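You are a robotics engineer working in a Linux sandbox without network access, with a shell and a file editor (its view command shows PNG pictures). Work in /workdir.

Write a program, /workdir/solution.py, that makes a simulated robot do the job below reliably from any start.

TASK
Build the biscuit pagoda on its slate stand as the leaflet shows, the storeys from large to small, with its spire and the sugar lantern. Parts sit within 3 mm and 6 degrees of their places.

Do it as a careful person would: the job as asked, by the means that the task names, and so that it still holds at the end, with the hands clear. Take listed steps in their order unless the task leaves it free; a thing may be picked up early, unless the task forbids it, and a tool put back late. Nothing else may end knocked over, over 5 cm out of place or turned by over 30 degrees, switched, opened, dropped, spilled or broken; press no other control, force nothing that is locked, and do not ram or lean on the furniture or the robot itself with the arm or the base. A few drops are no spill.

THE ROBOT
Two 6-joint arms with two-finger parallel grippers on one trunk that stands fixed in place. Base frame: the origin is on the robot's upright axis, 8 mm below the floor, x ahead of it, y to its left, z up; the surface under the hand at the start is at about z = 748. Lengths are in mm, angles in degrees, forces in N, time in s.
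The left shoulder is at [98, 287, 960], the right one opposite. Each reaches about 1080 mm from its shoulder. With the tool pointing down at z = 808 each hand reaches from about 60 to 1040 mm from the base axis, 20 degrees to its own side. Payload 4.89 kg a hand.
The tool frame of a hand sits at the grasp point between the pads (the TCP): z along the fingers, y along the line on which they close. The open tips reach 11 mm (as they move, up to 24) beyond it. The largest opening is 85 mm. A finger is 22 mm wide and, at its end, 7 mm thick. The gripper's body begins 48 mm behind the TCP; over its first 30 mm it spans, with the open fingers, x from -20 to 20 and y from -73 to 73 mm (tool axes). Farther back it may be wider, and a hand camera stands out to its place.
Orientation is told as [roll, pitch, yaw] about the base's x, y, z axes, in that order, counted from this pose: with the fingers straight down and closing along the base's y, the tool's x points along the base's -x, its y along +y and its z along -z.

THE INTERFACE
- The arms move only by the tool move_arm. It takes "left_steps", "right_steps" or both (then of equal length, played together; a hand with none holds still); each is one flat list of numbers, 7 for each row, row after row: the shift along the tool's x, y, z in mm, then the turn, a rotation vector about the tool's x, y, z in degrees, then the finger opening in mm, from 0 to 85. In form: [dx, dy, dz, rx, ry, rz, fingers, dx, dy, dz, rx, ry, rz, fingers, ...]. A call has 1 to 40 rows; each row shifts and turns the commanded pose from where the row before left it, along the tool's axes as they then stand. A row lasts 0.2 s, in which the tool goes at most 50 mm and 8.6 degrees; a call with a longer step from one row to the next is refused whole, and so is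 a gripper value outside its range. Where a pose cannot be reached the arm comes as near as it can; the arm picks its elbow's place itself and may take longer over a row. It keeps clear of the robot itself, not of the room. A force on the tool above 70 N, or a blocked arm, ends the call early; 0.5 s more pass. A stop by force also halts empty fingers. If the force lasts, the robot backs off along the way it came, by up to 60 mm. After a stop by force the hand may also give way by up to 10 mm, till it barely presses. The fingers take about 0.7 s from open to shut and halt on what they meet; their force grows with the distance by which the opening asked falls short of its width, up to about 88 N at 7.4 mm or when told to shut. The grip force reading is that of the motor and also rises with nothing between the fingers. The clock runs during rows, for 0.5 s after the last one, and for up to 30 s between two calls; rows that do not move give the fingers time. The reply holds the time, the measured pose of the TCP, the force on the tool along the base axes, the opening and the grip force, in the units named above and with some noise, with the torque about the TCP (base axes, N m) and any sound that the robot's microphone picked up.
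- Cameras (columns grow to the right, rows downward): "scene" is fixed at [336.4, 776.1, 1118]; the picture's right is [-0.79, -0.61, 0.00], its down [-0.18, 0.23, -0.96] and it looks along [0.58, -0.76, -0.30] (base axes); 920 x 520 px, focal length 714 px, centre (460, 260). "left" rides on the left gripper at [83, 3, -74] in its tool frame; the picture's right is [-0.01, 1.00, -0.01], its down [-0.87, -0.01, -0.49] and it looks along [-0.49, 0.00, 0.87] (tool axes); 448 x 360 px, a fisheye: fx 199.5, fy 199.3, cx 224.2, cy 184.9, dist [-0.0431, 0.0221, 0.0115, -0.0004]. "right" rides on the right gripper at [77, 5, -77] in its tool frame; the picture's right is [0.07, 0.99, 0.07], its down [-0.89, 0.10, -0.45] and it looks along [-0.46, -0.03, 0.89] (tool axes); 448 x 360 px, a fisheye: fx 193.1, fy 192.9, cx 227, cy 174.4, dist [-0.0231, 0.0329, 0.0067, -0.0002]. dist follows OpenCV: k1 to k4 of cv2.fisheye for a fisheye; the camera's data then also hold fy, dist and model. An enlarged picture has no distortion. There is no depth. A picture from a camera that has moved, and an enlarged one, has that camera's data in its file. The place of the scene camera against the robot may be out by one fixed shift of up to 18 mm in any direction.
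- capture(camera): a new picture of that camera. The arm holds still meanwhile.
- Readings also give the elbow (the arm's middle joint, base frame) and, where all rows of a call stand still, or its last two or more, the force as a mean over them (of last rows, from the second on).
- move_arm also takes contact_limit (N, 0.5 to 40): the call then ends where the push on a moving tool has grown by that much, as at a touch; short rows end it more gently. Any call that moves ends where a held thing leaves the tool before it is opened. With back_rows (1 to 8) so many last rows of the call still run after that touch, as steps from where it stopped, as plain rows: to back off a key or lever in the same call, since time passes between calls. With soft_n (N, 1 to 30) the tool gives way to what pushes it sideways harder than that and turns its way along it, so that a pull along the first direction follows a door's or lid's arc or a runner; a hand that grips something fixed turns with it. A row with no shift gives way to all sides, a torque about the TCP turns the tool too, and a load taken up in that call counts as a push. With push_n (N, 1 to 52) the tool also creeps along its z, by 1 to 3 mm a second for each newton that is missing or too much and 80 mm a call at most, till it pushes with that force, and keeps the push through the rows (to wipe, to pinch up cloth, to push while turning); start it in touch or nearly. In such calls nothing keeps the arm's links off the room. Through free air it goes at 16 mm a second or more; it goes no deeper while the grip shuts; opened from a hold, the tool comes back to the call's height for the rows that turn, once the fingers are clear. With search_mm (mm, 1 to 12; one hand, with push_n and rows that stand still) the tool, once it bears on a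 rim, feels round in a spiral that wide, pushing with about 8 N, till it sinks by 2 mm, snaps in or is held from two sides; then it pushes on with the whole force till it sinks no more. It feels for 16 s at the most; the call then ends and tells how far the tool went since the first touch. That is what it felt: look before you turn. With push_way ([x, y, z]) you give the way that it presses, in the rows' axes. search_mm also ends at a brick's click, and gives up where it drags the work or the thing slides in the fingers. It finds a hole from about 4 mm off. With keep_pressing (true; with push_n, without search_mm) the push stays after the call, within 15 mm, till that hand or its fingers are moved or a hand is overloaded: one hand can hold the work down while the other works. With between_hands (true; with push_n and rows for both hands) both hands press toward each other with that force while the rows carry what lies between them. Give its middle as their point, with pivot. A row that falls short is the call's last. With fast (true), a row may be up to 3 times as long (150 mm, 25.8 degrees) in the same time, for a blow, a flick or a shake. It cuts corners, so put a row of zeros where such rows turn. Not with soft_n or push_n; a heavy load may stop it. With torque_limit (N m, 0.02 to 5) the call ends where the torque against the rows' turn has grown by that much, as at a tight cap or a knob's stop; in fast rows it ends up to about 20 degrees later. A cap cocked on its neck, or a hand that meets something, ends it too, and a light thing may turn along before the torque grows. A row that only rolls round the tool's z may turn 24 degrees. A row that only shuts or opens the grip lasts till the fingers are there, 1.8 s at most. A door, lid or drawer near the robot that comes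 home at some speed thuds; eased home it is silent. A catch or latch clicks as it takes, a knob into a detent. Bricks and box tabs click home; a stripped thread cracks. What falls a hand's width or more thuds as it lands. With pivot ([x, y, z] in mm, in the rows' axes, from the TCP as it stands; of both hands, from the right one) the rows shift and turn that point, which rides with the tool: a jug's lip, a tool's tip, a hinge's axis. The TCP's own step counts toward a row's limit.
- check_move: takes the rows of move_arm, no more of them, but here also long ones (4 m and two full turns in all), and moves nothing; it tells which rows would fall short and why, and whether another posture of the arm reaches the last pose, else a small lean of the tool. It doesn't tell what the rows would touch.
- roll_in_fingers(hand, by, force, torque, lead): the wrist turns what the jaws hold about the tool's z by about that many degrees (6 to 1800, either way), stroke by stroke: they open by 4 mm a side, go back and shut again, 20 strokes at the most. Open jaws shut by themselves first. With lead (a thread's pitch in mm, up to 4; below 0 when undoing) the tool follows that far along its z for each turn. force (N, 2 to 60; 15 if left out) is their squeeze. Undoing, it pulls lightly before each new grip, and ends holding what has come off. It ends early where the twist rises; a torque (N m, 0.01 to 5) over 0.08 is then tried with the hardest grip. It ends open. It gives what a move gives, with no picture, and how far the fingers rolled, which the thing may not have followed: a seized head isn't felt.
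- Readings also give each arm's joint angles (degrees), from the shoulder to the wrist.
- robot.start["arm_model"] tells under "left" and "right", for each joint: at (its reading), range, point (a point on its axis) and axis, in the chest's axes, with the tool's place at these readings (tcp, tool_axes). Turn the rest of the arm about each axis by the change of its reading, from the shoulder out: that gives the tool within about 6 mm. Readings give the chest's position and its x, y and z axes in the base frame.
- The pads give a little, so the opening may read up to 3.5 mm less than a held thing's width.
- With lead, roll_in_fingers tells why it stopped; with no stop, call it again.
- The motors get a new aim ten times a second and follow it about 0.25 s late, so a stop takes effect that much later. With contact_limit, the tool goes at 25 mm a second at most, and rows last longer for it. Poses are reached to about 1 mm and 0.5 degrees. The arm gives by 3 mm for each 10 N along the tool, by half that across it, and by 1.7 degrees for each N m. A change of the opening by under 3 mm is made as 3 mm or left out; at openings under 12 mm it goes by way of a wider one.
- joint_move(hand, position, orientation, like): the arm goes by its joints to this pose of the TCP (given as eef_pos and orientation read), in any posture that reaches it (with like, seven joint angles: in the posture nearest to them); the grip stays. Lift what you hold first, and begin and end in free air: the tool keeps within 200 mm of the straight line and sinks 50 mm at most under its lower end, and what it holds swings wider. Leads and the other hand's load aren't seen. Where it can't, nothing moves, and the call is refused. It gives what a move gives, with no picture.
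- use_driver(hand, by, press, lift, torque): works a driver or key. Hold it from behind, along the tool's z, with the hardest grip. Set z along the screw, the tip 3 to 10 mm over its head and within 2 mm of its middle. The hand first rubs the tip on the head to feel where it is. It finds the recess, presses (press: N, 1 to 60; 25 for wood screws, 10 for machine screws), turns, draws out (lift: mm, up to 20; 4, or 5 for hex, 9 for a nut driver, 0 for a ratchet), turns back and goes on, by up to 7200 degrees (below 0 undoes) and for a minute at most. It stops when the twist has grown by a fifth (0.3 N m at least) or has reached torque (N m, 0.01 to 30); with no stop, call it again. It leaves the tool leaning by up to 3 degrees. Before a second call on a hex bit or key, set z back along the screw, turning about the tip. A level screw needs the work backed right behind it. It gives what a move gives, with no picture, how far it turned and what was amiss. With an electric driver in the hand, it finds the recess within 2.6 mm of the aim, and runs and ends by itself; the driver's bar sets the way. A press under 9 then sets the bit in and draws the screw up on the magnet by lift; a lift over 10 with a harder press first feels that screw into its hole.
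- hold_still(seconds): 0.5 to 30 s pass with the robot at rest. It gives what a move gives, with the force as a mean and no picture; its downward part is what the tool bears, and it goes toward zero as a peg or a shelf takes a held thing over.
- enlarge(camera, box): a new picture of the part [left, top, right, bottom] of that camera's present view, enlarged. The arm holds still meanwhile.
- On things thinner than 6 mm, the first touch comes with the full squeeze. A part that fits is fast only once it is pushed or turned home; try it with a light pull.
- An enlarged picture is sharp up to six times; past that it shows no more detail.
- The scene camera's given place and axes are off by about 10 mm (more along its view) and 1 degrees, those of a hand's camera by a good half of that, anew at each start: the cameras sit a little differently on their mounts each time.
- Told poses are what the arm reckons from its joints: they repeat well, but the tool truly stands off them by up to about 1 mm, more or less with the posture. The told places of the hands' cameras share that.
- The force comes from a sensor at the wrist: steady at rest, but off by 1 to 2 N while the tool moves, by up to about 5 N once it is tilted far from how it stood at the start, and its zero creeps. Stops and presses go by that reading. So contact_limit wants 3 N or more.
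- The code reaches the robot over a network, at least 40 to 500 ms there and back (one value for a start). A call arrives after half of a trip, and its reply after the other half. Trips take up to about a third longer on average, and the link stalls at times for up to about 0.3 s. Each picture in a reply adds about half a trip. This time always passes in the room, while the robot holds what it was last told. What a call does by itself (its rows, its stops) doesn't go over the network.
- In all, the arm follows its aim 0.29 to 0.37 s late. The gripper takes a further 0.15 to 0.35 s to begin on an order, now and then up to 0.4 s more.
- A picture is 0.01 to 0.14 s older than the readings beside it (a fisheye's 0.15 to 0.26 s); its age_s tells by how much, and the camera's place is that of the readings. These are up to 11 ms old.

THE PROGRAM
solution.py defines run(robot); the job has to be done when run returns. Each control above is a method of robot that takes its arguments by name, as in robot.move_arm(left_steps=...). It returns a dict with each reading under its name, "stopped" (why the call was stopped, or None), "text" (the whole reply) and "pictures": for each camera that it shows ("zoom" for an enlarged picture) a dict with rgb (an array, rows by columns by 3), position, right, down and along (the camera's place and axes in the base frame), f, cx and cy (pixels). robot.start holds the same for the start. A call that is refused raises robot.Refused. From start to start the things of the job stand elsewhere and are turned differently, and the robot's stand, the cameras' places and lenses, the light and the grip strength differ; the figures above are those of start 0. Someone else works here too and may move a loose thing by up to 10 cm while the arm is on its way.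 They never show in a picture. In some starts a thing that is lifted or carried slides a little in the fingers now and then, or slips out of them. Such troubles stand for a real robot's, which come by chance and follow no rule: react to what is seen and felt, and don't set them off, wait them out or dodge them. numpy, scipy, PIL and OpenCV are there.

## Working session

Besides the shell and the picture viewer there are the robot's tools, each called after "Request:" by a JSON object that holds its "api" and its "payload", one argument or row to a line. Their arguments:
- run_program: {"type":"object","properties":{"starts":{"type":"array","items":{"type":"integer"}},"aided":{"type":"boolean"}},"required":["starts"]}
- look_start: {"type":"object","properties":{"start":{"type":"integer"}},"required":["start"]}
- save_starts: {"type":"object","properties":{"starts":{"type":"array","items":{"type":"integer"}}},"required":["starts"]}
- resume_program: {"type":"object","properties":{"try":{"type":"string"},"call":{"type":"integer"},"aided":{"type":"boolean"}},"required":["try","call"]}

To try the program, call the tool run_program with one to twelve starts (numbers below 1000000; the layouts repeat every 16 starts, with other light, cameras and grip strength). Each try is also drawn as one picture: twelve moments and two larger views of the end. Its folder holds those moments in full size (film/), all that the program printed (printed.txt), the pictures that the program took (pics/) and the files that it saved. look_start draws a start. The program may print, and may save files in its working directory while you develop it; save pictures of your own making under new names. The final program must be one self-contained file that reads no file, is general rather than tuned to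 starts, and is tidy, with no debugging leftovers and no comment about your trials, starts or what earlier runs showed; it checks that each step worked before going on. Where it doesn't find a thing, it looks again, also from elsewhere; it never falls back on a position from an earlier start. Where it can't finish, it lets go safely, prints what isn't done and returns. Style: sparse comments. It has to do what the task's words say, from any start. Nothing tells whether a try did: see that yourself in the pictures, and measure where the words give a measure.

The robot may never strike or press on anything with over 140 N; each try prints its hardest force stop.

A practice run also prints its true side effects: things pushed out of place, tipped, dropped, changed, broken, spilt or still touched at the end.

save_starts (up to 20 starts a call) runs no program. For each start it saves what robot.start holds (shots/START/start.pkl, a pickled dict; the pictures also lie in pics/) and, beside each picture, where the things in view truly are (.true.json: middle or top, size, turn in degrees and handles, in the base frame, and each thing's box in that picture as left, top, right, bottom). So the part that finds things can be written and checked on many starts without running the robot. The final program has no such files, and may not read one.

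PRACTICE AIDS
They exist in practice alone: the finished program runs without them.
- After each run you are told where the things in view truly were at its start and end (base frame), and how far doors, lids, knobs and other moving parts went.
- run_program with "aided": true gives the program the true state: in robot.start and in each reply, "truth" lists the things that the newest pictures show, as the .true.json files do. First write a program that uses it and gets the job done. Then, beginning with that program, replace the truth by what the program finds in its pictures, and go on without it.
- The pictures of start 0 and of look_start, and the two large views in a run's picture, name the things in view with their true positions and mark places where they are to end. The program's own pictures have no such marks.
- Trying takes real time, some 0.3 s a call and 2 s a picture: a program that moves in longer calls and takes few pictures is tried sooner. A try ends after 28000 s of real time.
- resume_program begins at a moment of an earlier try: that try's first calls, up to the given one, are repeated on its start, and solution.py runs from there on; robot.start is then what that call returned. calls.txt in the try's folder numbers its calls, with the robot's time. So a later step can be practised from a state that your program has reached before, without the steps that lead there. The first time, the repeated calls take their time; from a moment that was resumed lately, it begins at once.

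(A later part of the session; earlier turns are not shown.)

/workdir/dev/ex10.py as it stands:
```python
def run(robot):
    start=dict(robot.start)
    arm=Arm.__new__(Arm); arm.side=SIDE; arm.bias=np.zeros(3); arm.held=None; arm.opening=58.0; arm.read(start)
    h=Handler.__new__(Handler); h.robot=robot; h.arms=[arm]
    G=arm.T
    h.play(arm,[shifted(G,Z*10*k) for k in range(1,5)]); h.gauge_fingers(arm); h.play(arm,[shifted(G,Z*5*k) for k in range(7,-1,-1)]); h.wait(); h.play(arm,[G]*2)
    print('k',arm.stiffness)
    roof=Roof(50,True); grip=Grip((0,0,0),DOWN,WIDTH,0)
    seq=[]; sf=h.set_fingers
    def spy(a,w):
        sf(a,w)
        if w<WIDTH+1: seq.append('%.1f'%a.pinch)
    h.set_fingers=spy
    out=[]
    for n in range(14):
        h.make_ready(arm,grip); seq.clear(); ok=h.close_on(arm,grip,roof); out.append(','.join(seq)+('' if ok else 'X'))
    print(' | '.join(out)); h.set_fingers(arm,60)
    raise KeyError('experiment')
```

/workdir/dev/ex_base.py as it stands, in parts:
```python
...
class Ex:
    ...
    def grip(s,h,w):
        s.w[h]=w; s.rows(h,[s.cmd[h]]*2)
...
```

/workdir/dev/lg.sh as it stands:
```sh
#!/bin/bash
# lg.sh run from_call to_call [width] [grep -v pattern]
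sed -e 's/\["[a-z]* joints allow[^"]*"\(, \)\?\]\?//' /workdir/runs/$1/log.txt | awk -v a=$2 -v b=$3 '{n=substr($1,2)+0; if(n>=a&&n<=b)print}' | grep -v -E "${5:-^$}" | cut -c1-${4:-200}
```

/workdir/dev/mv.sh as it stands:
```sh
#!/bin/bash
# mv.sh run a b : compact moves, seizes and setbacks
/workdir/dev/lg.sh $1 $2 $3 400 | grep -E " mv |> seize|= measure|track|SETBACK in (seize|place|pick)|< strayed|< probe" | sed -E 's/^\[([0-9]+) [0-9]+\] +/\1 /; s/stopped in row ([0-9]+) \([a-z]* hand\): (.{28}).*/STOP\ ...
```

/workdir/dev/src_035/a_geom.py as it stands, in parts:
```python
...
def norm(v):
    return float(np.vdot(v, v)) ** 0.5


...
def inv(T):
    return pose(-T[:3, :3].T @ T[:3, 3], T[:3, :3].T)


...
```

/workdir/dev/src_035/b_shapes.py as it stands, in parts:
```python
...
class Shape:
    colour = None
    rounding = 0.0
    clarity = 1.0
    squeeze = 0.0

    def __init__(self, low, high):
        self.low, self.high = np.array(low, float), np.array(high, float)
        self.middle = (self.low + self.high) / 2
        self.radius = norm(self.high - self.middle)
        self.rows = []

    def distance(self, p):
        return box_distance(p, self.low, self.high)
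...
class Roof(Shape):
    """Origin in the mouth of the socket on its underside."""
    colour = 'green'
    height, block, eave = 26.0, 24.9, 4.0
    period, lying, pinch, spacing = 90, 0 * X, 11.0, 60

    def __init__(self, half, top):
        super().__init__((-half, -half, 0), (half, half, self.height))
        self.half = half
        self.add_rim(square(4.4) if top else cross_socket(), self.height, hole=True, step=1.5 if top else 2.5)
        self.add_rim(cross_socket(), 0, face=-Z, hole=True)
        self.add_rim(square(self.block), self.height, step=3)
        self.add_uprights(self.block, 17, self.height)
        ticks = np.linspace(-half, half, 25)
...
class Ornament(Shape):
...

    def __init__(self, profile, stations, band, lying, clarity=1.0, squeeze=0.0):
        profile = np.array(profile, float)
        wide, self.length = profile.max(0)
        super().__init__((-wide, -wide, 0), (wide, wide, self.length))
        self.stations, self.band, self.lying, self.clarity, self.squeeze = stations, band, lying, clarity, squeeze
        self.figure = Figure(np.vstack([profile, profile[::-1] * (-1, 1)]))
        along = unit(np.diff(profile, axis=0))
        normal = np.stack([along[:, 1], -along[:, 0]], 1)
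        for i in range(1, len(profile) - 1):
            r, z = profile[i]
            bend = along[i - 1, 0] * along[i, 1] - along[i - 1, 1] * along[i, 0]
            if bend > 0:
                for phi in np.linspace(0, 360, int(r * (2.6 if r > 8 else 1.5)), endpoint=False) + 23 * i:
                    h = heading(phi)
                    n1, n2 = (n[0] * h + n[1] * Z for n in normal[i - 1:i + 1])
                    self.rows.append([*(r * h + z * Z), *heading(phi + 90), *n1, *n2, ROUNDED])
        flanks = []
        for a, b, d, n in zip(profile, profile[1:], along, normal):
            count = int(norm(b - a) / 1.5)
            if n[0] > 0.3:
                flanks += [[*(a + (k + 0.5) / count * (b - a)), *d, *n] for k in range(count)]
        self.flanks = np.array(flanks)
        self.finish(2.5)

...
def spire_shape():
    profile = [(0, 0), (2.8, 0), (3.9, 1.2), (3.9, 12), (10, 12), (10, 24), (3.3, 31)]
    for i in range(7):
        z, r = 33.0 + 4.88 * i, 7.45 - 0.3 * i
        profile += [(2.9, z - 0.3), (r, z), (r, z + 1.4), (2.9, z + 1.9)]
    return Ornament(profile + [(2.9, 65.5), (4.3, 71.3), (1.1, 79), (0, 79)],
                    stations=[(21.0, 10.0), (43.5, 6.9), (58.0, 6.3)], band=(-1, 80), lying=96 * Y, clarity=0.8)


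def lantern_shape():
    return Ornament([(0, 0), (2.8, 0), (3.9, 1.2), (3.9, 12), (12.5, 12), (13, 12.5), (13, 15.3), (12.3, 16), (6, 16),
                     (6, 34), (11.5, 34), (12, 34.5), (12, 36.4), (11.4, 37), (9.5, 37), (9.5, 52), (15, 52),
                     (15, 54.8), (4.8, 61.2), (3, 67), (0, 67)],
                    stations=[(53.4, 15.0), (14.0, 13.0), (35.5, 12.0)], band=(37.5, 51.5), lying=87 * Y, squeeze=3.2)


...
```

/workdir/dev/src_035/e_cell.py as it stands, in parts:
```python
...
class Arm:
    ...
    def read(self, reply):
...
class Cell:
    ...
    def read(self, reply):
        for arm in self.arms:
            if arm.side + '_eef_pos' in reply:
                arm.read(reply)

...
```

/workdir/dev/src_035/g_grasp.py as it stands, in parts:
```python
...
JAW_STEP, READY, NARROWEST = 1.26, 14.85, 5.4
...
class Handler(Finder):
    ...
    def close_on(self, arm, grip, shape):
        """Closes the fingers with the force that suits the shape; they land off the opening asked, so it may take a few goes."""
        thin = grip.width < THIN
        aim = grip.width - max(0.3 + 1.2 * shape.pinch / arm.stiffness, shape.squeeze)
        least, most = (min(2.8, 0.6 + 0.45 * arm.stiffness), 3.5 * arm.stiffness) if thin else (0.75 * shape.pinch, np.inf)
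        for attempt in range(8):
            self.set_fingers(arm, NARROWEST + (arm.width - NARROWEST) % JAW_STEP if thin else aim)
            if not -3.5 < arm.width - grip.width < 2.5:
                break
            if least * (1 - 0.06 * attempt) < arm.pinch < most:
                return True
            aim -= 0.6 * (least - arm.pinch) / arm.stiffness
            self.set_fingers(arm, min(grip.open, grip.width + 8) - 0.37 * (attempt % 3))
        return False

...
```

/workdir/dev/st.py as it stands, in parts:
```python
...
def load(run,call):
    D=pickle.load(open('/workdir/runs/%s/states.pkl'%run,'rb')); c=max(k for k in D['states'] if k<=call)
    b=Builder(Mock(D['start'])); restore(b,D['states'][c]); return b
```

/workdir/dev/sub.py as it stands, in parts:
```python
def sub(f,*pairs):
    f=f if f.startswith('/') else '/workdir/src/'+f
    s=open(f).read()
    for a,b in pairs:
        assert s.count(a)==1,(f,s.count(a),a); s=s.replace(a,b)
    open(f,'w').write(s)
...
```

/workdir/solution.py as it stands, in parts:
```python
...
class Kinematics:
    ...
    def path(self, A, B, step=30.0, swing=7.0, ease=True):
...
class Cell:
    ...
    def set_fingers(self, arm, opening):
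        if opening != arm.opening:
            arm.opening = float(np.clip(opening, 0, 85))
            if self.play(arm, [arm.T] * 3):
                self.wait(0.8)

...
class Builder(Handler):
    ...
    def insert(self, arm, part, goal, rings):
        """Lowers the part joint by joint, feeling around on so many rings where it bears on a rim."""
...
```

```bash
cd /workdir && (cat src/*.py; echo "SIDE,WIDTH='left',48.1"; cat dev/ex10.py) > solution.py; sed -n 764,769p runs/024_start22/calls.txt; dev/mv.sh 024_start22 764 768 150
```

```text
764 1490.7 s move_arm
765 1494.6 s move_arm
766 1496.1 s move_arm
767 1498.3 s move_arm
768 1500.5 s move_arm
769 1502.0 s hold_still
764 mv l 6 5 [755.0,-85.8,826.1] [0.1,0.2,3.1] F [-0.4,0.5,1.7] w 60.1 60.0 0.0 
765 mv l 15 5 [755.3,-86.2,797.4] [0.1,0.1,3.1] F [-0.6,0.9,2.0] w 60.1 60.0 0.1 
766 mv l 3 [754.2,-86.6,797.5] [0.1,0.1,3.1] F [-0.5,0.9,1.8] w 60.1 60.0 0.0 
767 mv l 3 [754.1,-86.6,797.5] [0.1,0.1,3.1] F [-0.5,0.8,1.7] w 46.6 48.0 24.2 
768 mv l 7 15 [754.6,-86.7,817.9] [0.1,0.1,3.1] F [-0.4,0.9,-0.9] w 46.6 48.0 24.4 
```

```bash
cd /workdir && python - <<'E'
import sys; sys.path.insert(0,'dev')
from sub import sub
sub('b_shapes.py',("    squeeze = 0.0\n","    give = 0.0\n"),
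 ("    period, lying, pinch, spacing = 90, 0 * X, 11.0, 60\n","    period, lying, pinch, spacing = 90, 0 * X, 6.5, 60\n    give = -0.35\n"),
 ("clarity=1.0, squeeze=0.0):","give, clarity=1.0):"),
 ("self.lying, self.clarity, self.squeeze = stations, band, lying, clarity, squeeze","self.lying, self.give, self.clarity = stations, band, lying, give, clarity"),
 ("lying=96 * Y, clarity=0.8)","lying=96 * Y, give=0.5, clarity=0.8)"),
 ("lying=87 * Y, squeeze=3.2)","lying=87 * Y, give=2.4)"))
sub('g_grasp.py',
 ('''"""Closes the fingers with the force that suits the shape; they land off the opening asked, so it may take a few goes."""''',
  '''"""Works up to the light force that the shape needs; the fingers land off the opening asked, so it may take a few goes."""'''),
 ("aim = grip.width - max(0.3 + 1.2 * shape.pinch / arm.stiffness, shape.squeeze)","aim = grip.width - shape.give - shape.pinch / arm.stiffness"),
 ("for attempt in range(8):\n            self.set_fingers(arm, NARROWEST","for attempt in range(8 if thin else 14):\n            self.set_fingers(arm, NARROWEST"),
 ("if least * (1 - 0.06 * attempt) < arm.pinch < most:","if least - 0.14 * attempt < arm.pinch < most:"),
 ("aim -= 0.6 * (least - arm.pinch)","aim -= 0.35 * (least - arm.pinch)"))
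E
grep -n "squeeze\|give\b" src/*.py | cut -c1-150
(cat src/*.py; cat dev/ex10.py | sed "s/^    start=dict(robot.start)/    start=dict(robot.start); SIDE,WIDTH=('right',46.4) if start['right_eef_pos'][2]<820 else ('left',48.1)/") > solution.py
```

```text
src/b_shapes.py:57:    give = 0.0
src/b_shapes.py:177:    give = -0.35
src/b_shapes.py:220:    def __init__(self, profile, stations, band, lying, give, clarity=1.0):
src/b_shapes.py:224:        self.stations, self.band, self.lying, self.give, self.clarity = stations, band, lying, give, clarity
src/b_shapes.py:272:                    stations=[(21.0, 10.0), (43.5, 6.9), (58.0, 6.3)], band=(-1, 80), lying=96 * Y, give=0.5, clarity=0.8)
src/b_shapes.py:279:                    stations=[(53.4, 15.0), (14.0, 13.0), (35.5, 12.0)], band=(37.5, 51.5), lying=87 * Y, give=2.4)
src/e_cell.py:164:        """Finds the grip force for each millimetre of squeeze, from the force of the empty, shut jaws."""
src/g_grasp.py:230:        aim = grip.width - shape.give - shape.pinch / arm.stiffness
```

Request:
{"api": "resume_program", "payload": {
  "try": "036_start98",
  "call": 587
}}

```text
start 98: the program crashed; ended at 1331 s after 131 calls; force stops 0; side effects: the hand isn't clear of pagoda roof; picture: runs/044_start98/film.png
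truly, at the start (base frame, mm): slate pagoda stand middle [904.0, 81.0, 758.0], turned -16.0 degrees; large wall biscuit middle [934.0, 183.0, 780.0], turned 156.0 degrees; large chocolate roof middle [938.0, -187.0, 759.0], turned -108.0 degrees; large wall biscuit middle [897.0, 394.0, 780.0], turned 156.0 degrees; middle wall biscuit middle [860.0, 314.0, 780.0], turned 156.0 degrees; small wall biscuit middle [824.0, 233.0, 780.0], turned -25.0 degrees; middle chocolate roof middle [920.0, -325.0, 759.0], turned -108.0 degrees; small wall biscuit middle [970.0, 264.0, 780.0], turned 156.0 degrees; small chocolate roof middle [776.0, -180.0, 759.0], turned -102.0 degrees; middle wall biscuit middle [1007.0, 344.0, 780.0], turned 156.0 degrees; gilded chocolate spire middle [626.0, -337.0, 743.0], turned 86.0 degrees; sugar lantern middle [780.0, -471.0, 766.0], turned 38.0 degrees; ornament holder middle [777.0, -303.0, 755.0], turned -95.0 degrees; biscuit holder middle [915.0, 289.0, 754.0], turned -24.0 degrees
truly, at the end (base frame, mm): slate pagoda stand middle [904.0, 81.0, 758.0], turned -16.0 degrees; large wall biscuit middle [882.0, 88.0, 789.0], turned 74.0 degrees; large chocolate roof middle [881.0, 88.0, 821.0], turned -16.0 degrees; large wall biscuit middle [881.0, 88.0, 789.0], turned 164.0 degrees; middle wall biscuit middle [881.0, 88.0, 852.0], turned -107.0 degrees; small wall biscuit middle [824.0, 233.0, 780.0], turned -25.0 degrees; middle chocolate roof middle [920.0, -325.0, 759.0], turned -108.0 degrees; small wall biscuit middle [970.0, 264.0, 780.0], turned 156.0 degrees; small chocolate roof middle [776.0, -180.0, 759.0], turned -102.0 degrees; middle wall biscuit middle [881.0, 88.0, 852.0], turned 164.0 degrees; gilded chocolate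 spire middle [626.0, -337.0, 743.0], turned 86.0 degrees; sugar lantern middle [780.0, -471.0, 766.0], turned 38.0 degrees; ornament holder middle [777.0, -303.0, 755.0], turned -95.0 degrees; white prep board middle [882.0, 28.0, 741.0], turned -95.0 degrees; leaflet middle [1206.0, -45.0, 868.0], turned -104.0 degrees; black prep board middle [870.0, -14.0, 471.0], turned -95.0 degrees
k 10.815
2.8,0.7,0.5,5.1 | 1.6,1.3,0.3,5.2 | 2.5,1.5,0.1,5.9 | 2.6,1.0,0.1,5.1 | 1.3,1.0,1.1,5.6 | 2.5,0.9,0.3,6.0 | 2.1,0.8,0.1,5.2 | 2.3,1.2,0.4,5.3 | 2.5,0.6,6.0 | 1.7,1.0,1.1,5.3 | 1.5,0.7,0.8,5.7 | 2.2,0.9,0.9,5.8 | 2.7,1.1,0.3,5.5 | 1.7,1.5,0.9,5.3
Traceback (most recent call last):
  File "solution.py", line 2182, in run
    raise KeyError('experiment')
KeyError: 'experiment'
```

Request:
{"api": "resume_program", "payload": {
  "try": "024_start22",
  "call": 766
}}

```text
start 22: the program crashed; ended at 1648 s after 77 calls; force stops 0; side effects: the hand isn't clear of pagoda roof; picture: runs/045_start22/film.png
truly, at the start (base frame, mm): slate pagoda stand middle [811.0, 144.0, 772.0], turned -33.0 degrees; large wall biscuit middle [741.0, 348.0, 794.0], turned 55.0 degrees; large chocolate roof middle [921.0, -104.0, 773.0], turned 99.0 degrees; large wall biscuit middle [965.0, 347.0, 794.0], turned 55.0 degrees; middle wall biscuit middle [889.0, 399.0, 794.0], turned 55.0 degrees; small wall biscuit middle [813.0, 452.0, 794.0], turned 55.0 degrees; middle chocolate roof middle [919.0, -255.0, 773.0], turned 177.0 degrees; small wall biscuit middle [817.0, 295.0, 794.0], turned 55.0 degrees; small chocolate roof middle [756.0, -86.0, 773.0], turned -87.0 degrees; middle wall biscuit middle [894.0, 243.0, 794.0], turned 55.0 degrees; gilded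 chocolate spire middle [682.0, -265.0, 799.0], turned -35.0 degrees; sugar lantern middle [710.0, -384.0, 781.0], turned 129.0 degrees; ornament holder middle [768.0, -225.0, 768.0], turned -92.0 degrees; biscuit holder middle [853.0, 347.0, 767.0], turned -125.0 degrees
truly, at the end (base frame, mm): slate pagoda stand middle [811.0, 144.0, 772.0], turned -33.0 degrees; large wall biscuit middle [790.0, 157.0, 804.0], turned -123.0 degrees; large chocolate roof middle [790.0, 157.0, 837.0], turned 147.0 degrees; large wall biscuit middle [790.0, 157.0, 804.0], turned -33.0 degrees; middle wall biscuit middle [790.0, 157.0, 870.0], turned 57.0 degrees; small wall biscuit middle [789.0, 156.0, 936.0], turned -34.0 degrees; middle chocolate roof middle [789.0, 157.0, 903.0], turned -123.0 degrees; small wall biscuit middle [789.0, 156.0, 936.0], turned 56.0 degrees; small chocolate roof middle [758.0, -85.0, 773.0], turned -87.0 degrees; middle wall biscuit middle [789.0, 157.0, 870.0], turned -33.0 degrees; gilded chocolate spire middle [682.0, -265.0, 799.0], turned -35.0 degrees; sugar lantern middle [710.0, -384.0, 781.0], turned 129.0 degrees; ornament holder middle [768.0, -225.0, 768.0], turned -92.0 degrees; white prep board middle [854.0, 105.0, 754.0], turned -92.0 degrees; leaflet middle [1177.0, -8.0, 881.0], turned -84.0 degrees; biscuit holder middle [853.0, 347.0, 767.0], turned -125.0 degrees
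k 9.719999999999999
1.7,7.9 | 2.3,7.1 | 2.2,8.0 | 2.8,6.6 | 1.9,7.7 | 2.0,7.1 | 2.2,8.0 | 2.1,6.6 | 2.2,7.1 | 1.8,6.8 | 2.7,7.8 | 2.5,7.4 | 1.9,7.1 | 2.1,7.1
Traceback (most recent call last):
  File "solution.py", line 2182, in run
    raise KeyError('experiment')
KeyError: 'experiment'
```

```bash
cd /workdir; python dev/mock.py 3 2>&1 | tail -2; cat src/*.py dev/wrap.py dev/run_full.py > solution.py
```

```text
3 11 lwu:L0/0 lwd:L0/0 lr:L18/17 mwu:L0/0 mwd:L0/0 mr:R36/36 swu:L0/0 swd:L0/0 sr:L0/0 sl:R14/14 s:L29/29(9s) calls 564 rows 2955 pics 169 28s
```

Request:
{"api": "run_program", "payload": {
  "starts": [98,99,100,101,102,103,104,105,106,107],
  "aided": true
}}

```text
start 98: the program ran to its end; ended at 1904 s after 1019 calls; force stops 0; side effects: none; picture: runs/046_start98/film.png
truly, at the start (base frame, mm): slate pagoda stand middle [904.0, 81.0, 758.0], turned -16.0 degrees; large wall biscuit middle [934.0, 183.0, 780.0], turned 156.0 degrees; large chocolate roof middle [938.0, -187.0, 759.0], turned -108.0 degrees; large wall biscuit middle [897.0, 394.0, 780.0], turned 156.0 degrees; middle wall biscuit middle [860.0, 314.0, 780.0], turned 156.0 degrees; small wall biscuit middle [824.0, 233.0, 780.0], turned -25.0 degrees; middle chocolate roof middle [920.0, -325.0, 759.0], turned -108.0 degrees; small wall biscuit middle [970.0, 264.0, 780.0], turned 156.0 degrees; small chocolate roof middle [776.0, -180.0, 759.0], turned -102.0 degrees; middle wall biscuit middle [1007.0, 344.0, 780.0], turned 156.0 degrees; gilded chocolate spire middle [626.0, -337.0, 743.0], turned 86.0 degrees; sugar lantern middle [780.0, -471.0, 766.0], turned 38.0 degrees; ornament holder middle [777.0, -303.0, 755.0], turned -95.0 degrees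; biscuit holder middle [915.0, 289.0, 754.0], turned -24.0 degrees
truly, at the end (base frame, mm): slate pagoda stand middle [904.0, 81.0, 758.0], turned -16.0 degrees; large wall biscuit middle [882.0, 88.0, 789.0], turned 73.0 degrees; large chocolate roof middle [881.0, 88.0, 821.0], turned -17.0 degrees; large wall biscuit middle [881.0, 88.0, 789.0], turned 163.0 degrees; middle wall biscuit middle [881.0, 89.0, 852.0], turned 74.0 degrees; small wall biscuit middle [881.0, 89.0, 916.0], turned -16.0 degrees; middle chocolate roof middle [881.0, 89.0, 884.0], turned -16.0 degrees; small wall biscuit middle [881.0, 89.0, 916.0], turned 74.0 degrees; small chocolate roof middle [880.0, 89.0, 947.0], turned -106.0 degrees; middle wall biscuit middle [881.0, 89.0, 852.0], turned 164.0 degrees; gilded chocolate spire middle [880.0, 89.0, 985.0], turned -69.0 degrees; sugar lantern middle [962.0, 31.0, 782.0], turned 29.0 degrees; ornament holder middle [777.0, -303.0, 755.0], turned -95.0 degrees
The pagoda is built, with its spire and lantern.
calls 1019 clock 1904.2 cpu 141

start 99: the program ran to its end; ended at 1921 s after 996 calls; force stops 0; side effects: none; picture: runs/046_start99/film.png
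truly, at the start (base frame, mm): slate pagoda stand middle [812.0, 184.0, 760.0], turned -80.0 degrees; large wall biscuit middle [870.0, 567.0, 782.0], turned -61.0 degrees; large chocolate roof middle [925.0, -3.0, 761.0], turned -96.0 degrees; large wall biscuit middle [773.0, 370.0, 782.0], turned -61.0 degrees; middle wall biscuit middle [852.0, 414.0, 782.0], turned -61.0 degrees; small wall biscuit middle [931.0, 459.0, 782.0], turned -61.0 degrees; middle chocolate roof middle [924.0, -145.0, 761.0], turned 179.0 degrees; small wall biscuit middle [791.0, 523.0, 782.0], turned -61.0 degrees; small chocolate roof middle [774.0, 3.0, 761.0], turned 102.0 degrees; middle wall biscuit middle [712.0, 478.0, 782.0], turned -61.0 degrees; gilded chocolate spire middle [824.0, -201.0, 786.0], turned -76.0 degrees; sugar lantern middle [748.0, -198.0, 784.0], turned -40.0 degrees; ornament holder middle [772.0, -143.0, 757.0], turned 38.0 degrees; biscuit holder middle [822.0, 469.0, 755.0], turned 119.0 degrees; white prep board middle [835.0, 193.0, 743.0], turned -88.0 degrees
truly, at the end (base frame, mm): slate pagoda stand middle [812.0, 184.0, 760.0], turned -80.0 degrees; large wall biscuit middle [808.0, 208.0, 791.0], turned 10.0 degrees; large chocolate roof middle [808.0, 208.0, 824.0], turned -80.0 degrees; large wall biscuit middle [808.0, 207.0, 791.0], turned -80.0 degrees; middle wall biscuit middle [808.0, 208.0, 856.0], turned 10.0 degrees; small wall biscuit middle [808.0, 208.0, 921.0], turned -80.0 degrees; middle chocolate roof middle [808.0, 208.0, 889.0], turned -170.0 degrees; small wall biscuit middle [808.0, 208.0, 921.0], turned 10.0 degrees; small chocolate roof middle [809.0, 208.0, 953.0], turned 100.0 degrees; middle wall biscuit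 middle [808.0, 208.0, 856.0], turned -80.0 degrees; gilded chocolate spire middle [809.0, 208.0, 992.0], turned -51.0 degrees; sugar lantern middle [792.0, 108.0, 784.0], turned 24.0 degrees; ornament holder middle [772.0, -143.0, 757.0], turned 38.0 degrees; biscuit holder middle [822.0, 469.0, 755.0], turned 119.0 degrees
The pagoda is built, with its spire and lantern.
calls 996 clock 1921.2 cpu 132

start 100: the program ran to its end; ended at 1863 s after 1058 calls; force stops 0; side effects: none; picture: runs/046_start100/film.png
truly, at the start (base frame, mm): slate pagoda stand middle [871.0, 90.0, 758.0], turned 99.0 degrees; large wall biscuit middle [942.0, 385.0, 780.0], turned -100.0 degrees; large chocolate roof middle [932.0, -120.0, 759.0], turned 14.0 degrees; large wall biscuit middle [737.0, 293.0, 780.0], turned -100.0 degrees; middle wall biscuit middle [829.0, 277.0, 780.0], turned -100.0 degrees; small wall biscuit middle [920.0, 260.0, 780.0], turned -100.0 degrees; middle chocolate roof middle [905.0, -288.0, 759.0], turned 71.0 degrees; small wall biscuit middle [851.0, 401.0, 780.0], turned -100.0 degrees; small chocolate roof middle [762.0, -113.0, 759.0], turned -18.0 degrees; middle wall biscuit middle [760.0, 417.0, 780.0], turned -100.0 degrees; gilded chocolate spire middle [811.0, -396.0, 773.0], turned -64.0 degrees; sugar lantern middle [695.0, -304.0, 779.0], turned -131.0 degrees; ornament holder middle [774.0, -274.0, 754.0], turned -90.0 degrees
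truly, at the end (base frame, mm): slate pagoda stand middle [871.0, 90.0, 758.0], turned 99.0 degrees; large wall biscuit middle [875.0, 65.0, 790.0], turned -172.0 degrees; large chocolate roof middle [875.0, 65.0, 823.0], turned 8.0 degrees; large wall biscuit middle [875.0, 65.0, 790.0], turned 98.0 degrees; middle wall biscuit middle [875.0, 65.0, 856.0], turned -172.0 degrees; small wall biscuit middle [875.0, 65.0, 922.0], turned -82.0 degrees; middle chocolate roof middle [875.0, 65.0, 889.0], turned 98.0 degrees; small wall biscuit middle [874.0, 65.0, 922.0], turned -172.0 degrees; small chocolate roof middle [874.0, 65.0, 955.0], turned 8.0 degrees; middle wall biscuit middle [875.0, 65.0, 856.0], turned 98.0 degrees; gilded chocolate spire middle [874.0, 65.0, 995.0], turned -36.0 degrees; sugar lantern middle [894.0, 167.0, 782.0], turned -128.0 degrees; ornament holder middle [774.0, -274.0, 754.0], turned -90.0 degrees; biscuit holder middle [840.0, 339.0, 753.0], turned 80.0 degrees
Setback: the large wall, slot down does not sit right.
The pagoda is built, with its spire and lantern.
calls 1058 clock 1863.4 cpu 140

start 101: the program ran to its end; ended at 1678 s after 956 calls; force stops 0; side effects: none; picture: runs/046_start101/film.png
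truly, at the start (base frame, mm): slate pagoda stand middle [785.0, 113.0, 753.0], turned 157.0 degrees; large wall biscuit middle [959.0, 384.0, 775.0], turned -102.0 degrees; large chocolate roof middle [948.0, -108.0, 754.0], turned 177.0 degrees; large wall biscuit middle [755.0, 301.0, 775.0], turned -102.0 degrees; middle wall biscuit middle [844.0, 282.0, 775.0], turned -102.0 degrees; small wall biscuit middle [933.0, 262.0, 775.0], turned -102.0 degrees; middle chocolate roof middle [936.0, -296.0, 754.0], turned 150.0 degrees; small wall biscuit middle [870.0, 403.0, 775.0], turned -102.0 degrees; small chocolate roof middle [771.0, -132.0, 754.0], turned -93.0 degrees; middle wall biscuit middle [781.0, 422.0, 775.0], turned -102.0 degrees; gilded chocolate spire middle [846.0, -219.0, 780.0], turned 28.0 degrees; sugar lantern middle [895.0, -355.0, 774.0], turned 106.0 degrees; biscuit holder middle [857.0, 342.0, 748.0], turned 78.0 degrees; ornament holder middle [789.0, -274.0, 750.0], turned -88.0 degrees; white prep board middle [853.0, 82.0, 736.0], turned -88.0 degrees
truly, at the end (base frame, mm): slate pagoda stand middle [785.0, 113.0, 753.0], turned 157.0 degrees; large wall biscuit middle [807.0, 104.0, 785.0], turned -113.0 degrees; large chocolate roof middle [807.0, 104.0, 817.0], turned -113.0 degrees; large wall biscuit middle [807.0, 104.0, 785.0], turned 157.0 degrees; middle wall biscuit middle [808.0, 104.0, 850.0], turned 67.0 degrees; small wall biscuit middle [808.0, 104.0, 915.0], turned 157.0 degrees; middle chocolate roof middle [808.0, 104.0, 882.0], turned -113.0 degrees; small wall biscuit middle [808.0, 104.0, 915.0], turned -112.0 degrees; small chocolate roof middle [808.0, 105.0, 947.0], turned -113.0 degrees; middle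 wall biscuit middle [808.0, 104.0, 850.0], turned 157.0 degrees; gilded chocolate spire middle [808.0, 105.0, 986.0], turned 56.0 degrees; sugar lantern middle [731.0, 172.0, 778.0], turned 130.0 degrees; ornament holder middle [789.0, -274.0, 750.0], turned -88.0 degrees; biscuit holder middle [857.0, 342.0, 748.0], turned 78.0 degrees
The pagoda is built, with its spire and lantern.
calls 956 clock 1677.5 cpu 130

start 102: the program ran to its end; ended at 1796 s after 946 calls; force stops 0; side effects: none; picture: runs/046_start102/film.png
truly, at the start (base frame, mm): slate pagoda stand middle [811.0, 144.0, 772.0], turned -33.0 degrees; large wall biscuit middle [741.0, 348.0, 794.0], turned 55.0 degrees; large chocolate roof middle [921.0, -104.0, 773.0], turned 99.0 degrees; large wall biscuit middle [965.0, 347.0, 794.0], turned 55.0 degrees; middle wall biscuit middle [889.0, 399.0, 794.0], turned 55.0 degrees; small wall biscuit middle [813.0, 452.0, 794.0], turned 55.0 degrees; middle chocolate roof middle [919.0, -255.0, 773.0], turned 177.0 degrees; small wall biscuit middle [817.0, 295.0, 794.0], turned 55.0 degrees; small chocolate roof middle [756.0, -86.0, 773.0], turned -87.0 degrees; middle wall biscuit middle [894.0, 243.0, 794.0], turned 55.0 degrees; gilded chocolate spire middle [682.0, -265.0, 799.0], turned -35.0 degrees; sugar lantern middle [710.0, -384.0, 781.0], turned 129.0 degrees; ornament holder middle [768.0, -225.0, 768.0], turned -92.0 degrees; biscuit holder middle [853.0, 347.0, 767.0], turned -125.0 degrees; white prep board middle [854.0, 105.0, 754.0], turned -92.0 degrees
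truly, at the end (base frame, mm): slate pagoda stand middle [811.0, 144.0, 772.0], turned -33.0 degrees; large wall biscuit middle [790.0, 157.0, 804.0], turned 57.0 degrees; large chocolate roof middle [790.0, 156.0, 837.0], turned 147.0 degrees; large wall biscuit middle [790.0, 157.0, 804.0], turned -33.0 degrees; middle wall biscuit middle [789.0, 156.0, 870.0], turned -123.0 degrees; small wall biscuit middle [789.0, 156.0, 936.0], turned -33.0 degrees; middle chocolate roof middle [789.0, 156.0, 903.0], turned -123.0 degrees; small wall biscuit middle [789.0, 156.0, 936.0], turned -123.0 degrees; small chocolate roof middle [789.0, 156.0, 969.0], turned -123.0 degrees; middle wall biscuit middle [789.0, 156.0, 870.0], turned -33.0 degrees; gilded chocolate spire middle [789.0, 156.0, 1009.0], turned 7.0 degrees; sugar lantern middle [853.0, 76.0, 797.0], turned -135.0 degrees; ornament holder middle [768.0, -225.0, 768.0], turned -92.0 degrees; biscuit holder middle [853.0, 347.0, 767.0], turned -125.0 degrees
The pagoda is built, with its spire and lantern.
calls 946 clock 1795.9 cpu 121

start 103: the program ran to its end; ended at 1718 s after 979 calls; force stops 0; side effects: none; picture: runs/046_start103/film.png
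truly, at the start (base frame, mm): slate pagoda stand middle [765.0, 137.0, 772.0], turned 105.0 degrees; large wall biscuit middle [901.0, 459.0, 794.0], turned -91.0 degrees; large chocolate roof middle [919.0, -57.0, 773.0], turned -87.0 degrees; large wall biscuit middle [718.0, 339.0, 794.0], turned -91.0 degrees; middle wall biscuit middle [808.0, 337.0, 794.0], turned -91.0 degrees; small wall biscuit middle [898.0, 335.0, 794.0], turned -91.0 degrees; middle chocolate roof middle [935.0, -207.0, 773.0], turned -86.0 degrees; small wall biscuit middle [811.0, 461.0, 794.0], turned -91.0 degrees; small chocolate roof middle [782.0, -75.0, 773.0], turned 75.0 degrees; middle wall biscuit middle [721.0, 462.0, 794.0], turned -91.0 degrees; gilded chocolate spire middle [755.0, -357.0, 757.0], turned 8.0 degrees; sugar lantern middle [711.0, -253.0, 792.0], turned 81.0 degrees; ornament holder middle [797.0, -207.0, 769.0], turned -86.0 degrees; biscuit holder middle [810.0, 399.0, 767.0], turned 89.0 degrees
truly, at the end (base frame, mm): slate pagoda stand middle [765.0, 137.0, 772.0], turned 105.0 degrees; large wall biscuit middle [771.0, 114.0, 803.0], turned -165.0 degrees; large chocolate roof middle [772.0, 114.0, 836.0], turned -76.0 degrees; large wall biscuit middle [771.0, 113.0, 803.0], turned 104.0 degrees; middle wall biscuit middle [771.0, 113.0, 868.0], turned -166.0 degrees; small wall biscuit middle [771.0, 113.0, 932.0], turned 104.0 degrees; middle chocolate roof middle [771.0, 113.0, 900.0], turned -76.0 degrees; small wall biscuit middle [771.0, 114.0, 932.0], turned 14.0 degrees; small chocolate roof middle [771.0, 114.0, 965.0], turned 104.0 degrees; middle wall biscuit middle [771.0, 114.0, 868.0], turned 104.0 degrees; gilded chocolate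 spire middle [771.0, 114.0, 1003.0], turned 89.0 degrees; sugar lantern middle [779.0, 213.0, 796.0], turned 81.0 degrees; ornament holder middle [797.0, -207.0, 769.0], turned -86.0 degrees; biscuit holder middle [810.0, 399.0, 767.0], turned 89.0 degrees
The pagoda is built, with its spire and lantern.
calls 979 clock 1718.4 cpu 128

start 104: the program ran to its end; ended at 2212 s after 1032 calls; force stops 0; side effects: none; picture: runs/046_start104/film.png
truly, at the start (base frame, mm): slate pagoda stand middle [814.0, -18.0, 765.0], turned 9.0 degrees; large wall biscuit middle [991.0, 316.0, 788.0], turned -108.0 degrees; large chocolate roof middle [919.0, -191.0, 766.0], turned 86.0 degrees; large wall biscuit middle [775.0, 252.0, 788.0], turned -108.0 degrees; middle wall biscuit middle [864.0, 224.0, 788.0], turned -108.0 degrees; small wall biscuit middle [952.0, 195.0, 788.0], turned -108.0 degrees; middle chocolate roof middle [907.0, -342.0, 766.0], turned -83.0 degrees; small wall biscuit middle [903.0, 345.0, 788.0], turned -108.0 degrees; small chocolate roof middle [768.0, -188.0, 766.0], turned 82.0 degrees; middle wall biscuit middle [814.0, 373.0, 788.0], turned -108.0 degrees; gilded chocolate spire middle [599.0, -284.0, 749.0], turned -99.0 degrees; sugar lantern middle [766.0, -233.0, 778.0], turned 2.0 degrees; ornament holder middle [767.0, -317.0, 762.0], turned -94.0 degrees; white prep board middle [868.0, 14.0, 748.0], turned -94.0 degrees; biscuit holder middle [883.0, 284.0, 760.0], turned 72.0 degrees
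truly, at the end (base frame, mm): slate pagoda stand middle [814.0, -18.0, 765.0], turned 9.0 degrees; large wall biscuit middle [790.0, -22.0, 797.0], turned 99.0 degrees; large chocolate roof middle [790.0, -22.0, 831.0], turned 99.0 degrees; large wall biscuit middle [790.0, -22.0, 797.0], turned -171.0 degrees; middle wall biscuit middle [789.0, -22.0, 864.0], turned 99.0 degrees; small wall biscuit middle [789.0, -22.0, 930.0], turned -171.0 degrees; middle chocolate roof middle [789.0, -23.0, 897.0], turned -81.0 degrees; small wall biscuit middle [789.0, -23.0, 930.0], turned 99.0 degrees; small chocolate roof middle [789.0, -22.0, 964.0], turned 100.0 degrees; middle wall biscuit middle [789.0, -22.0, 864.0], turned -171.0 degrees; gilded chocolate spire middle [789.0, -22.0, 1003.0], turned 84.0 degrees; sugar lantern middle [892.0, -40.0, 790.0], turned 24.0 degrees; ornament holder middle [767.0, -317.0, 762.0], turned -94.0 degrees
The pagoda is built, with its spire and lantern.
calls 1032 clock 2211.3 cpu 169

start 105: the program ran to its end; ended at 1691 s after 996 calls; force stops 0; side effects: none; picture: runs/046_start105/film.png
truly, at the start (base frame, mm): slate pagoda stand middle [838.0, 58.0, 768.0], turned -92.0 degrees; large wall biscuit middle [938.0, 404.0, 790.0], turned -98.0 degrees; large chocolate roof middle [952.0, -116.0, 769.0], turned -117.0 degrees; large wall biscuit middle [747.0, 309.0, 790.0], turned -98.0 degrees; middle wall biscuit middle [834.0, 297.0, 790.0], turned -98.0 degrees; small wall biscuit middle [921.0, 284.0, 790.0], turned -98.0 degrees; middle chocolate roof middle [949.0, -279.0, 769.0], turned 79.0 degrees; small wall biscuit middle [851.0, 416.0, 790.0], turned -98.0 degrees; small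 chocolate roof middle [765.0, -153.0, 769.0], turned -96.0 degrees; middle wall biscuit middle [763.0, 428.0, 790.0], turned -98.0 degrees; gilded chocolate spire middle [821.0, -202.0, 794.0], turned 88.0 degrees; sugar lantern middle [783.0, -346.0, 792.0], turned 99.0 degrees; biscuit holder middle [842.0, 356.0, 764.0], turned 82.0 degrees; ornament holder middle [757.0, -297.0, 765.0], turned -91.0 degrees; white prep board middle [860.0, 69.0, 751.0], turned -89.0 degrees
truly, at the end (base frame, mm): slate pagoda stand middle [838.0, 58.0, 768.0], turned -92.0 degrees; large wall biscuit middle [839.0, 81.0, 799.0], turned 178.0 degrees; large chocolate roof middle [839.0, 81.0, 830.0], turned 178.0 degrees; large wall biscuit middle [839.0, 81.0, 799.0], turned 88.0 degrees; middle wall biscuit middle [839.0, 81.0, 862.0], turned 178.0 degrees; small wall biscuit middle [838.0, 80.0, 925.0], turned 88.0 degrees; middle chocolate roof middle [838.0, 80.0, 893.0], turned 88.0 degrees; small wall biscuit middle [839.0, 80.0, 925.0], turned 178.0 degrees; small chocolate roof middle [838.0, 80.0, 957.0], turned -92.0 degrees; middle wall biscuit middle [839.0, 80.0, 862.0], turned -92.0 degrees; gilded chocolate spire middle [838.0, 79.0, 994.0], turned 112.0 degrees; sugar lantern middle [803.0, -10.0, 792.0], turned 147.0 degrees; ornament holder middle [757.0, -297.0, 765.0], turned -91.0 degrees; biscuit holder middle [842.0, 356.0, 764.0], turned 82.0 degrees
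The pagoda is built, with its spire and lantern.
calls 996 clock 1690.7 cpu 132

start 106: the program ran to its end; ended at 2276 s after 1072 calls; force stops 0; side effects: none; picture: runs/046_start106/film.png
truly, at the start (base frame, mm): slate pagoda stand middle [834.0, 17.0, 766.0], turned -102.0 degrees; large wall biscuit middle [973.0, 335.0, 788.0], turned -88.0 degrees; large chocolate roof middle [950.0, -196.0, 767.0], turned 84.0 degrees; large wall biscuit middle [792.0, 201.0, 788.0], turned -88.0 degrees; middle wall biscuit middle [885.0, 205.0, 788.0], turned -88.0 degrees; small wall biscuit middle [978.0, 208.0, 788.0], turned -88.0 degrees; middle chocolate roof middle [958.0, -351.0, 767.0], turned -9.0 degrees; small wall biscuit middle [880.0, 332.0, 788.0], turned -88.0 degrees; small chocolate roof middle [796.0, -176.0, 767.0], turned 157.0 degrees; middle wall biscuit middle [787.0, 328.0, 788.0], turned -88.0 degrees; gilded chocolate spire middle [743.0, -420.0, 793.0], turned -118.0 degrees; sugar lantern middle [723.0, -310.0, 787.0], turned -128.0 degrees; biscuit holder middle [883.0, 268.0, 761.0], turned 92.0 degrees
truly, at the end (base frame, mm): slate pagoda stand middle [834.0, 17.0, 766.0], turned -102.0 degrees; large wall biscuit middle [839.0, 40.0, 798.0], turned -12.0 degrees; large chocolate roof middle [839.0, 40.0, 831.0], turned 78.0 degrees; large wall biscuit middle [839.0, 41.0, 798.0], turned -102.0 degrees; middle wall biscuit middle [838.0, 40.0, 864.0], turned -12.0 degrees; small wall biscuit middle [838.0, 41.0, 930.0], turned -102.0 degrees; middle chocolate roof middle [839.0, 41.0, 897.0], turned -12.0 degrees; small wall biscuit middle [838.0, 41.0, 930.0], turned 168.0 degrees; small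 chocolate roof middle [839.0, 41.0, 964.0], turned 169.0 degrees; middle wall biscuit middle [838.0, 40.0, 864.0], turned 78.0 degrees; gilded chocolate spire middle [838.0, 41.0, 1003.0], turned -81.0 degrees; sugar lantern middle [786.0, -48.0, 791.0], turned -92.0 degrees; ornament holder middle [803.0, -332.0, 762.0], turned -90.0 degrees
Setback: the fingers did not get hold of the middle roof.
Setback: the middle roof is no longer where it was.
The pagoda is built, with its spire and lantern.
calls 1072 clock 2275.4 cpu 162

start 107: the program ran to its end; ended at 1871 s after 1027 calls; force stops 0; side effects: none; picture: runs/046_start107/film.png
truly, at the start (base frame, mm): slate pagoda stand middle [794.0, 67.0, 770.0], turned -171.0 degrees; large wall biscuit middle [781.0, 382.0, 793.0], turned 6.0 degrees; large chocolate roof middle [930.0, -164.0, 771.0], turned -177.0 degrees; large wall biscuit middle [930.0, 209.0, 793.0], turned 6.0 degrees; middle wall biscuit middle [919.0, 302.0, 793.0], turned 6.0 degrees; small wall biscuit middle [909.0, 396.0, 793.0], turned 6.0 degrees; middle chocolate roof middle [916.0, -324.0, 771.0], turned -87.0 degrees; small wall biscuit middle [792.0, 288.0, 793.0], turned 6.0 degrees; small chocolate roof middle [784.0, -171.0, 771.0], turned 154.0 degrees; middle wall biscuit middle [802.0, 195.0, 793.0], turned 6.0 degrees; gilded chocolate spire middle [773.0, -400.0, 797.0], turned 71.0 degrees; sugar lantern middle [651.0, -264.0, 760.0], turned -81.0 degrees; biscuit holder middle [856.0, 295.0, 765.0], turned -174.0 degrees; ornament holder middle [773.0, -333.0, 766.0], turned -92.0 degrees
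truly, at the end (base frame, mm): slate pagoda stand middle [794.0, 67.0, 770.0], turned -171.0 degrees; large wall biscuit middle [818.0, 71.0, 802.0], turned 99.0 degrees; large chocolate roof middle [818.0, 71.0, 836.0], turned -171.0 degrees; large wall biscuit middle [819.0, 71.0, 802.0], turned 9.0 degrees; middle wall biscuit middle [818.0, 71.0, 870.0], turned 99.0 degrees; small wall biscuit middle [818.0, 71.0, 937.0], turned 10.0 degrees; middle chocolate roof middle [818.0, 71.0, 903.0], turned -80.0 degrees; small wall biscuit middle [818.0, 71.0, 937.0], turned -80.0 degrees; small chocolate roof middle [818.0, 71.0, 971.0], turned -170.0 degrees; middle wall biscuit middle [818.0, 71.0, 870.0], turned 9.0 degrees; gilded chocolate spire middle [818.0, 71.0, 1011.0], turned 133.0 degrees; sugar lantern middle [716.0, 90.0, 795.0], turned 66.0 degrees; ornament holder middle [773.0, -333.0, 766.0], turned -92.0 degrees; biscuit holder middle [856.0, 295.0, 765.0], turned -174.0 degrees
The pagoda is built, with its spire and lantern.
calls 1027 clock 1870.7 cpu 121
```

```bash
cd /workdir; cp -r src dev/src_046; for n in 98 99 100 101 102 103 104 105 106 107; do python dev/summ.py 046_start$n | tr '|' '\n' | grep -E ":(lr|mr|sr|s|sl)@" | sed -E 's/@[0-9]+//' | tr -d '\n'; echo; done | cut -c1-260
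cat > dev/drift.py <<'E'
import pickle,glob,sys,numpy as np
np.set_printoptions(precision=1,suppress=True,linewidth=200)
for p in sorted(glob.glob('runs/*/rec.pkl')):
    if p[5:8] not in sys.argv[1:] or 'is built' not in open(p.replace('rec.pkl','printed.txt')).read(): continue
    r=[x for x in pickle.load(open(p,'rb'))['rec'] if x['kind']=='refine' and len(x['after'])==12]
    if not r: continue
    B={n:(T,s) for n,T,s in r[-1]['after']}; S,s=B['slate stand']; I=np.linalg.inv(S)
    d=[np.linalg.norm((I@B[n][0])[:2,3]) for n in ('large roof','middle roof','small roof')]
    sp=I@B['spire'][0]; la=I@B['sugar lantern'][0]
    print(p[5:-8],np.array(d),'spire mid %.1f tilt %.1f'%(np.linalg.norm((sp@[0,0,40*s,1])[:2]),np.degrees(np.arccos(sp[2,2]))),'lant %.1f %.1f'%(np.linalg.norm((la@[0,0,33*s,1])[:2]-np.array([100,-35])*s),np.degrees(np.arccos(la[2,2]))))
E
python dev/drift.py 035 046
```

```text
 R:lr F1,1,6 m3 p1(-0.2) T 0.3/0.2  R:mr F2,1,5 m3 p1(-0.2) T 0.4/0.4  L:sr F2,1,0,5 m3 p1(-0.0) T 0.5/0.3  R:sl F24 m3 p1(0.3) T 1.4/0.5  R:s F1,5,1,7 m0 p0(0.0)    R:s F0,6 m3 p1(0.4) T 0.2/0.6
 L:lr F3,0,4,5 m3 p1(-0.0) T 0.2/0.4  R:mr F1,4,1,4,5 m3 p1(-0.1) T 0.3/0.4  L:sr F2,4,1,4,5 m3 p1(-0.3) T 0.6/0.3  R:sl F18 m3 p1(-0.1) T 1.4/0.7  L:s F4,5,5,6,6 m3 p1(0.2) T 0.3/0.2
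 R:lr F4,5 m3 p1(-0.1) T 0.3/0.2  R:mr F5,5 m3 p1(-0.5) T 0.4/0.3  L:sr F4,4,5 m3 p1(0.1) T 0.3/0.3  L:sl F18 m3 p1(0.0) T 0.9/0.7  R:s F7 m3 p1(0.2) T 0.6/0.2
 R:lr F3,1,5 m3 p1(-0.1) T 0.5/0.3  R:mr F4,1,6 m3 p1(-0.2) T 0.2/0.5  L:sr F0,5,2,6 m3 p1(-0.1) T 0.3/0.3  R:sl F13 m3 p1(-0.1) T 0.5/0.5  R:s F7 m3 p1(0.2) T 0.6/0.4
 R:lr F1,7 m3 p1(0.0) T 0.3/0.1  R:mr F2,7 m3 p1(0.1) T 0.6/0.4  L:sr F3,8 m3 p1(0.1) T 0.2/0.1  R:sl F16 m3 p1(0.2) T 0.4/0.5  L:s F6,7 m3 p1(0.3) T 0.5/0.1
 R:lr F3,1,5 m3 p1(-0.0) T 0.4/0.2  R:mr F1,5 m3 p1(-0.2) T 0.4/0.2  L:sr F3,1,5 m3 p1(-0.3) T 0.5/0.1  L:sl F18 m3 p1(-0.1) T 0.6/0.5  R:s F2,5,6 m3 p1(-0.3) T 0.5/0.2
 R:lr F5 m3 p1(0.1) T 0.2/0.3  R:mr F5 m4 p1(-0.1) T 0.4/0.1  R:sl F18 m0 p0(0.0)    R:sr F5 m3 p1(-0.4) T 0.3/0.4  R:sl F18 m3 p1(0.1) T 0.2/0.2  L:s F7 m3 p1(-0.1) T 0.4/0.5
 R:lr F0,4,2,5 m3 p1(0.1) T 0.4/0.3  R:mr F2,1,4,2,5 m3 p1(-0.2) T 0.4/0.3  L:sr F2,1,4,2,5 m3 p1(-0.0) T 0.2/0.5  R:sl F23 m3 p1(-0.3) T 0.7/0.6  R:s F5,6 m3 p1(-0.1) T 0.3/0.4
 R:lr F3,1,6 m3 p1(-0.6) T 0.4/0.4  R:mr F m0 p0(0.0)    R:mr F m0 p0(0.0)    R:mr F3,1,6 m3 p1(-0.2) T 1.0/0.3  R:sr F3,1,6 m3 p1(0.2) T 0.6/0.4  R:sl F12 m3 p1(0.0) T 1.0/0.3  R:s F3,1,5,2,5,7 m3 p1(-0.2) T 0.6/0.1
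 R:lr F2,8 m3 p1(0.1) T 0.4/0.5  R:mr F2,8 m3 p1(0.0) T 0.4/0.5  L:sr F2,6 m3 p1(-0.2) T 0.4/0.4  R:sl F26 m3 p4(-0.0) T 0.4/0.3  R:s F4,5,9 m3 p1(0.8) T 0.7/0.3
035_start59 [0.5 0.5 1.6] spire mid 1.7 tilt 0.7 lant 0.2 0.4
035_start80 [0.3 0.4 0.3] spire mid 1.5 tilt 0.5 lant 0.6 0.7
035_start81 [0.4 0.5 1.4] spire mid 1.5 tilt 0.4 lant 0.4 1.0
035_start82 [0.3 0.4 0.4] spire mid 0.8 tilt 0.2 lant 0.4 0.4
035_start83 [0.8 1.3 1.5] spire mid 1.1 tilt 0.7 lant 0.6 0.8
035_start84 [0.7 0.7 0.7] spire mid 0.4 tilt 0.5 lant 0.3 0.6
035_start85 [0.3 0.2 0.9] spire mid 1.7 tilt 0.1 lant 0.3 0.4
035_start86 [0.7 1.3 1.5] spire mid 1.0 tilt 0.8 lant 0.3 0.9
035_start87 [1.  0.8 1.6] spire mid 1.2 tilt 0.8 lant 0.5 0.4
035_start88 [0.4 1.2 1.6] spire mid 1.3 tilt 0.2 lant 0.0 0.3
046_start100 [0.8 0.7 0.2] spire mid 0.9 tilt 0.3 lant 0.2 0.4
046_start101 [0.3 1.  1.2] spire mid 1.7 tilt 0.7 lant 0.2 0.5
046_start102 [0.7 1.7 1.6] spire mid 1.7 tilt 0.6 lant 0.2 0.8
046_start103 [0.5 0.1 0.4] spire mid 0.5 tilt 0.2 lant 0.5 0.4
046_start104 [0.4 1.  0.9] spire mid 0.7 tilt 0.3 lant 0.3 0.4
046_start105 [0.4 1.1 1.1] spire mid 1.7 tilt 1.1 lant 0.3 0.9
046_start106 [0.6 0.6 0.6] spire mid 0.7 tilt 0.1 lant 0.8 1.0
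046_start107 [0.4 1.1 0.5] spire mid 1.1 tilt 0.6 lant 0.2 0.2
046_start98 [0.4 1.1 1.7] spire mid 2.0 tilt 0.4 lant 0.5 0.8
046_start99 [0.4 0.4 0.8] spire mid 1.0 tilt 0.3 lant 0.8 0.7
```

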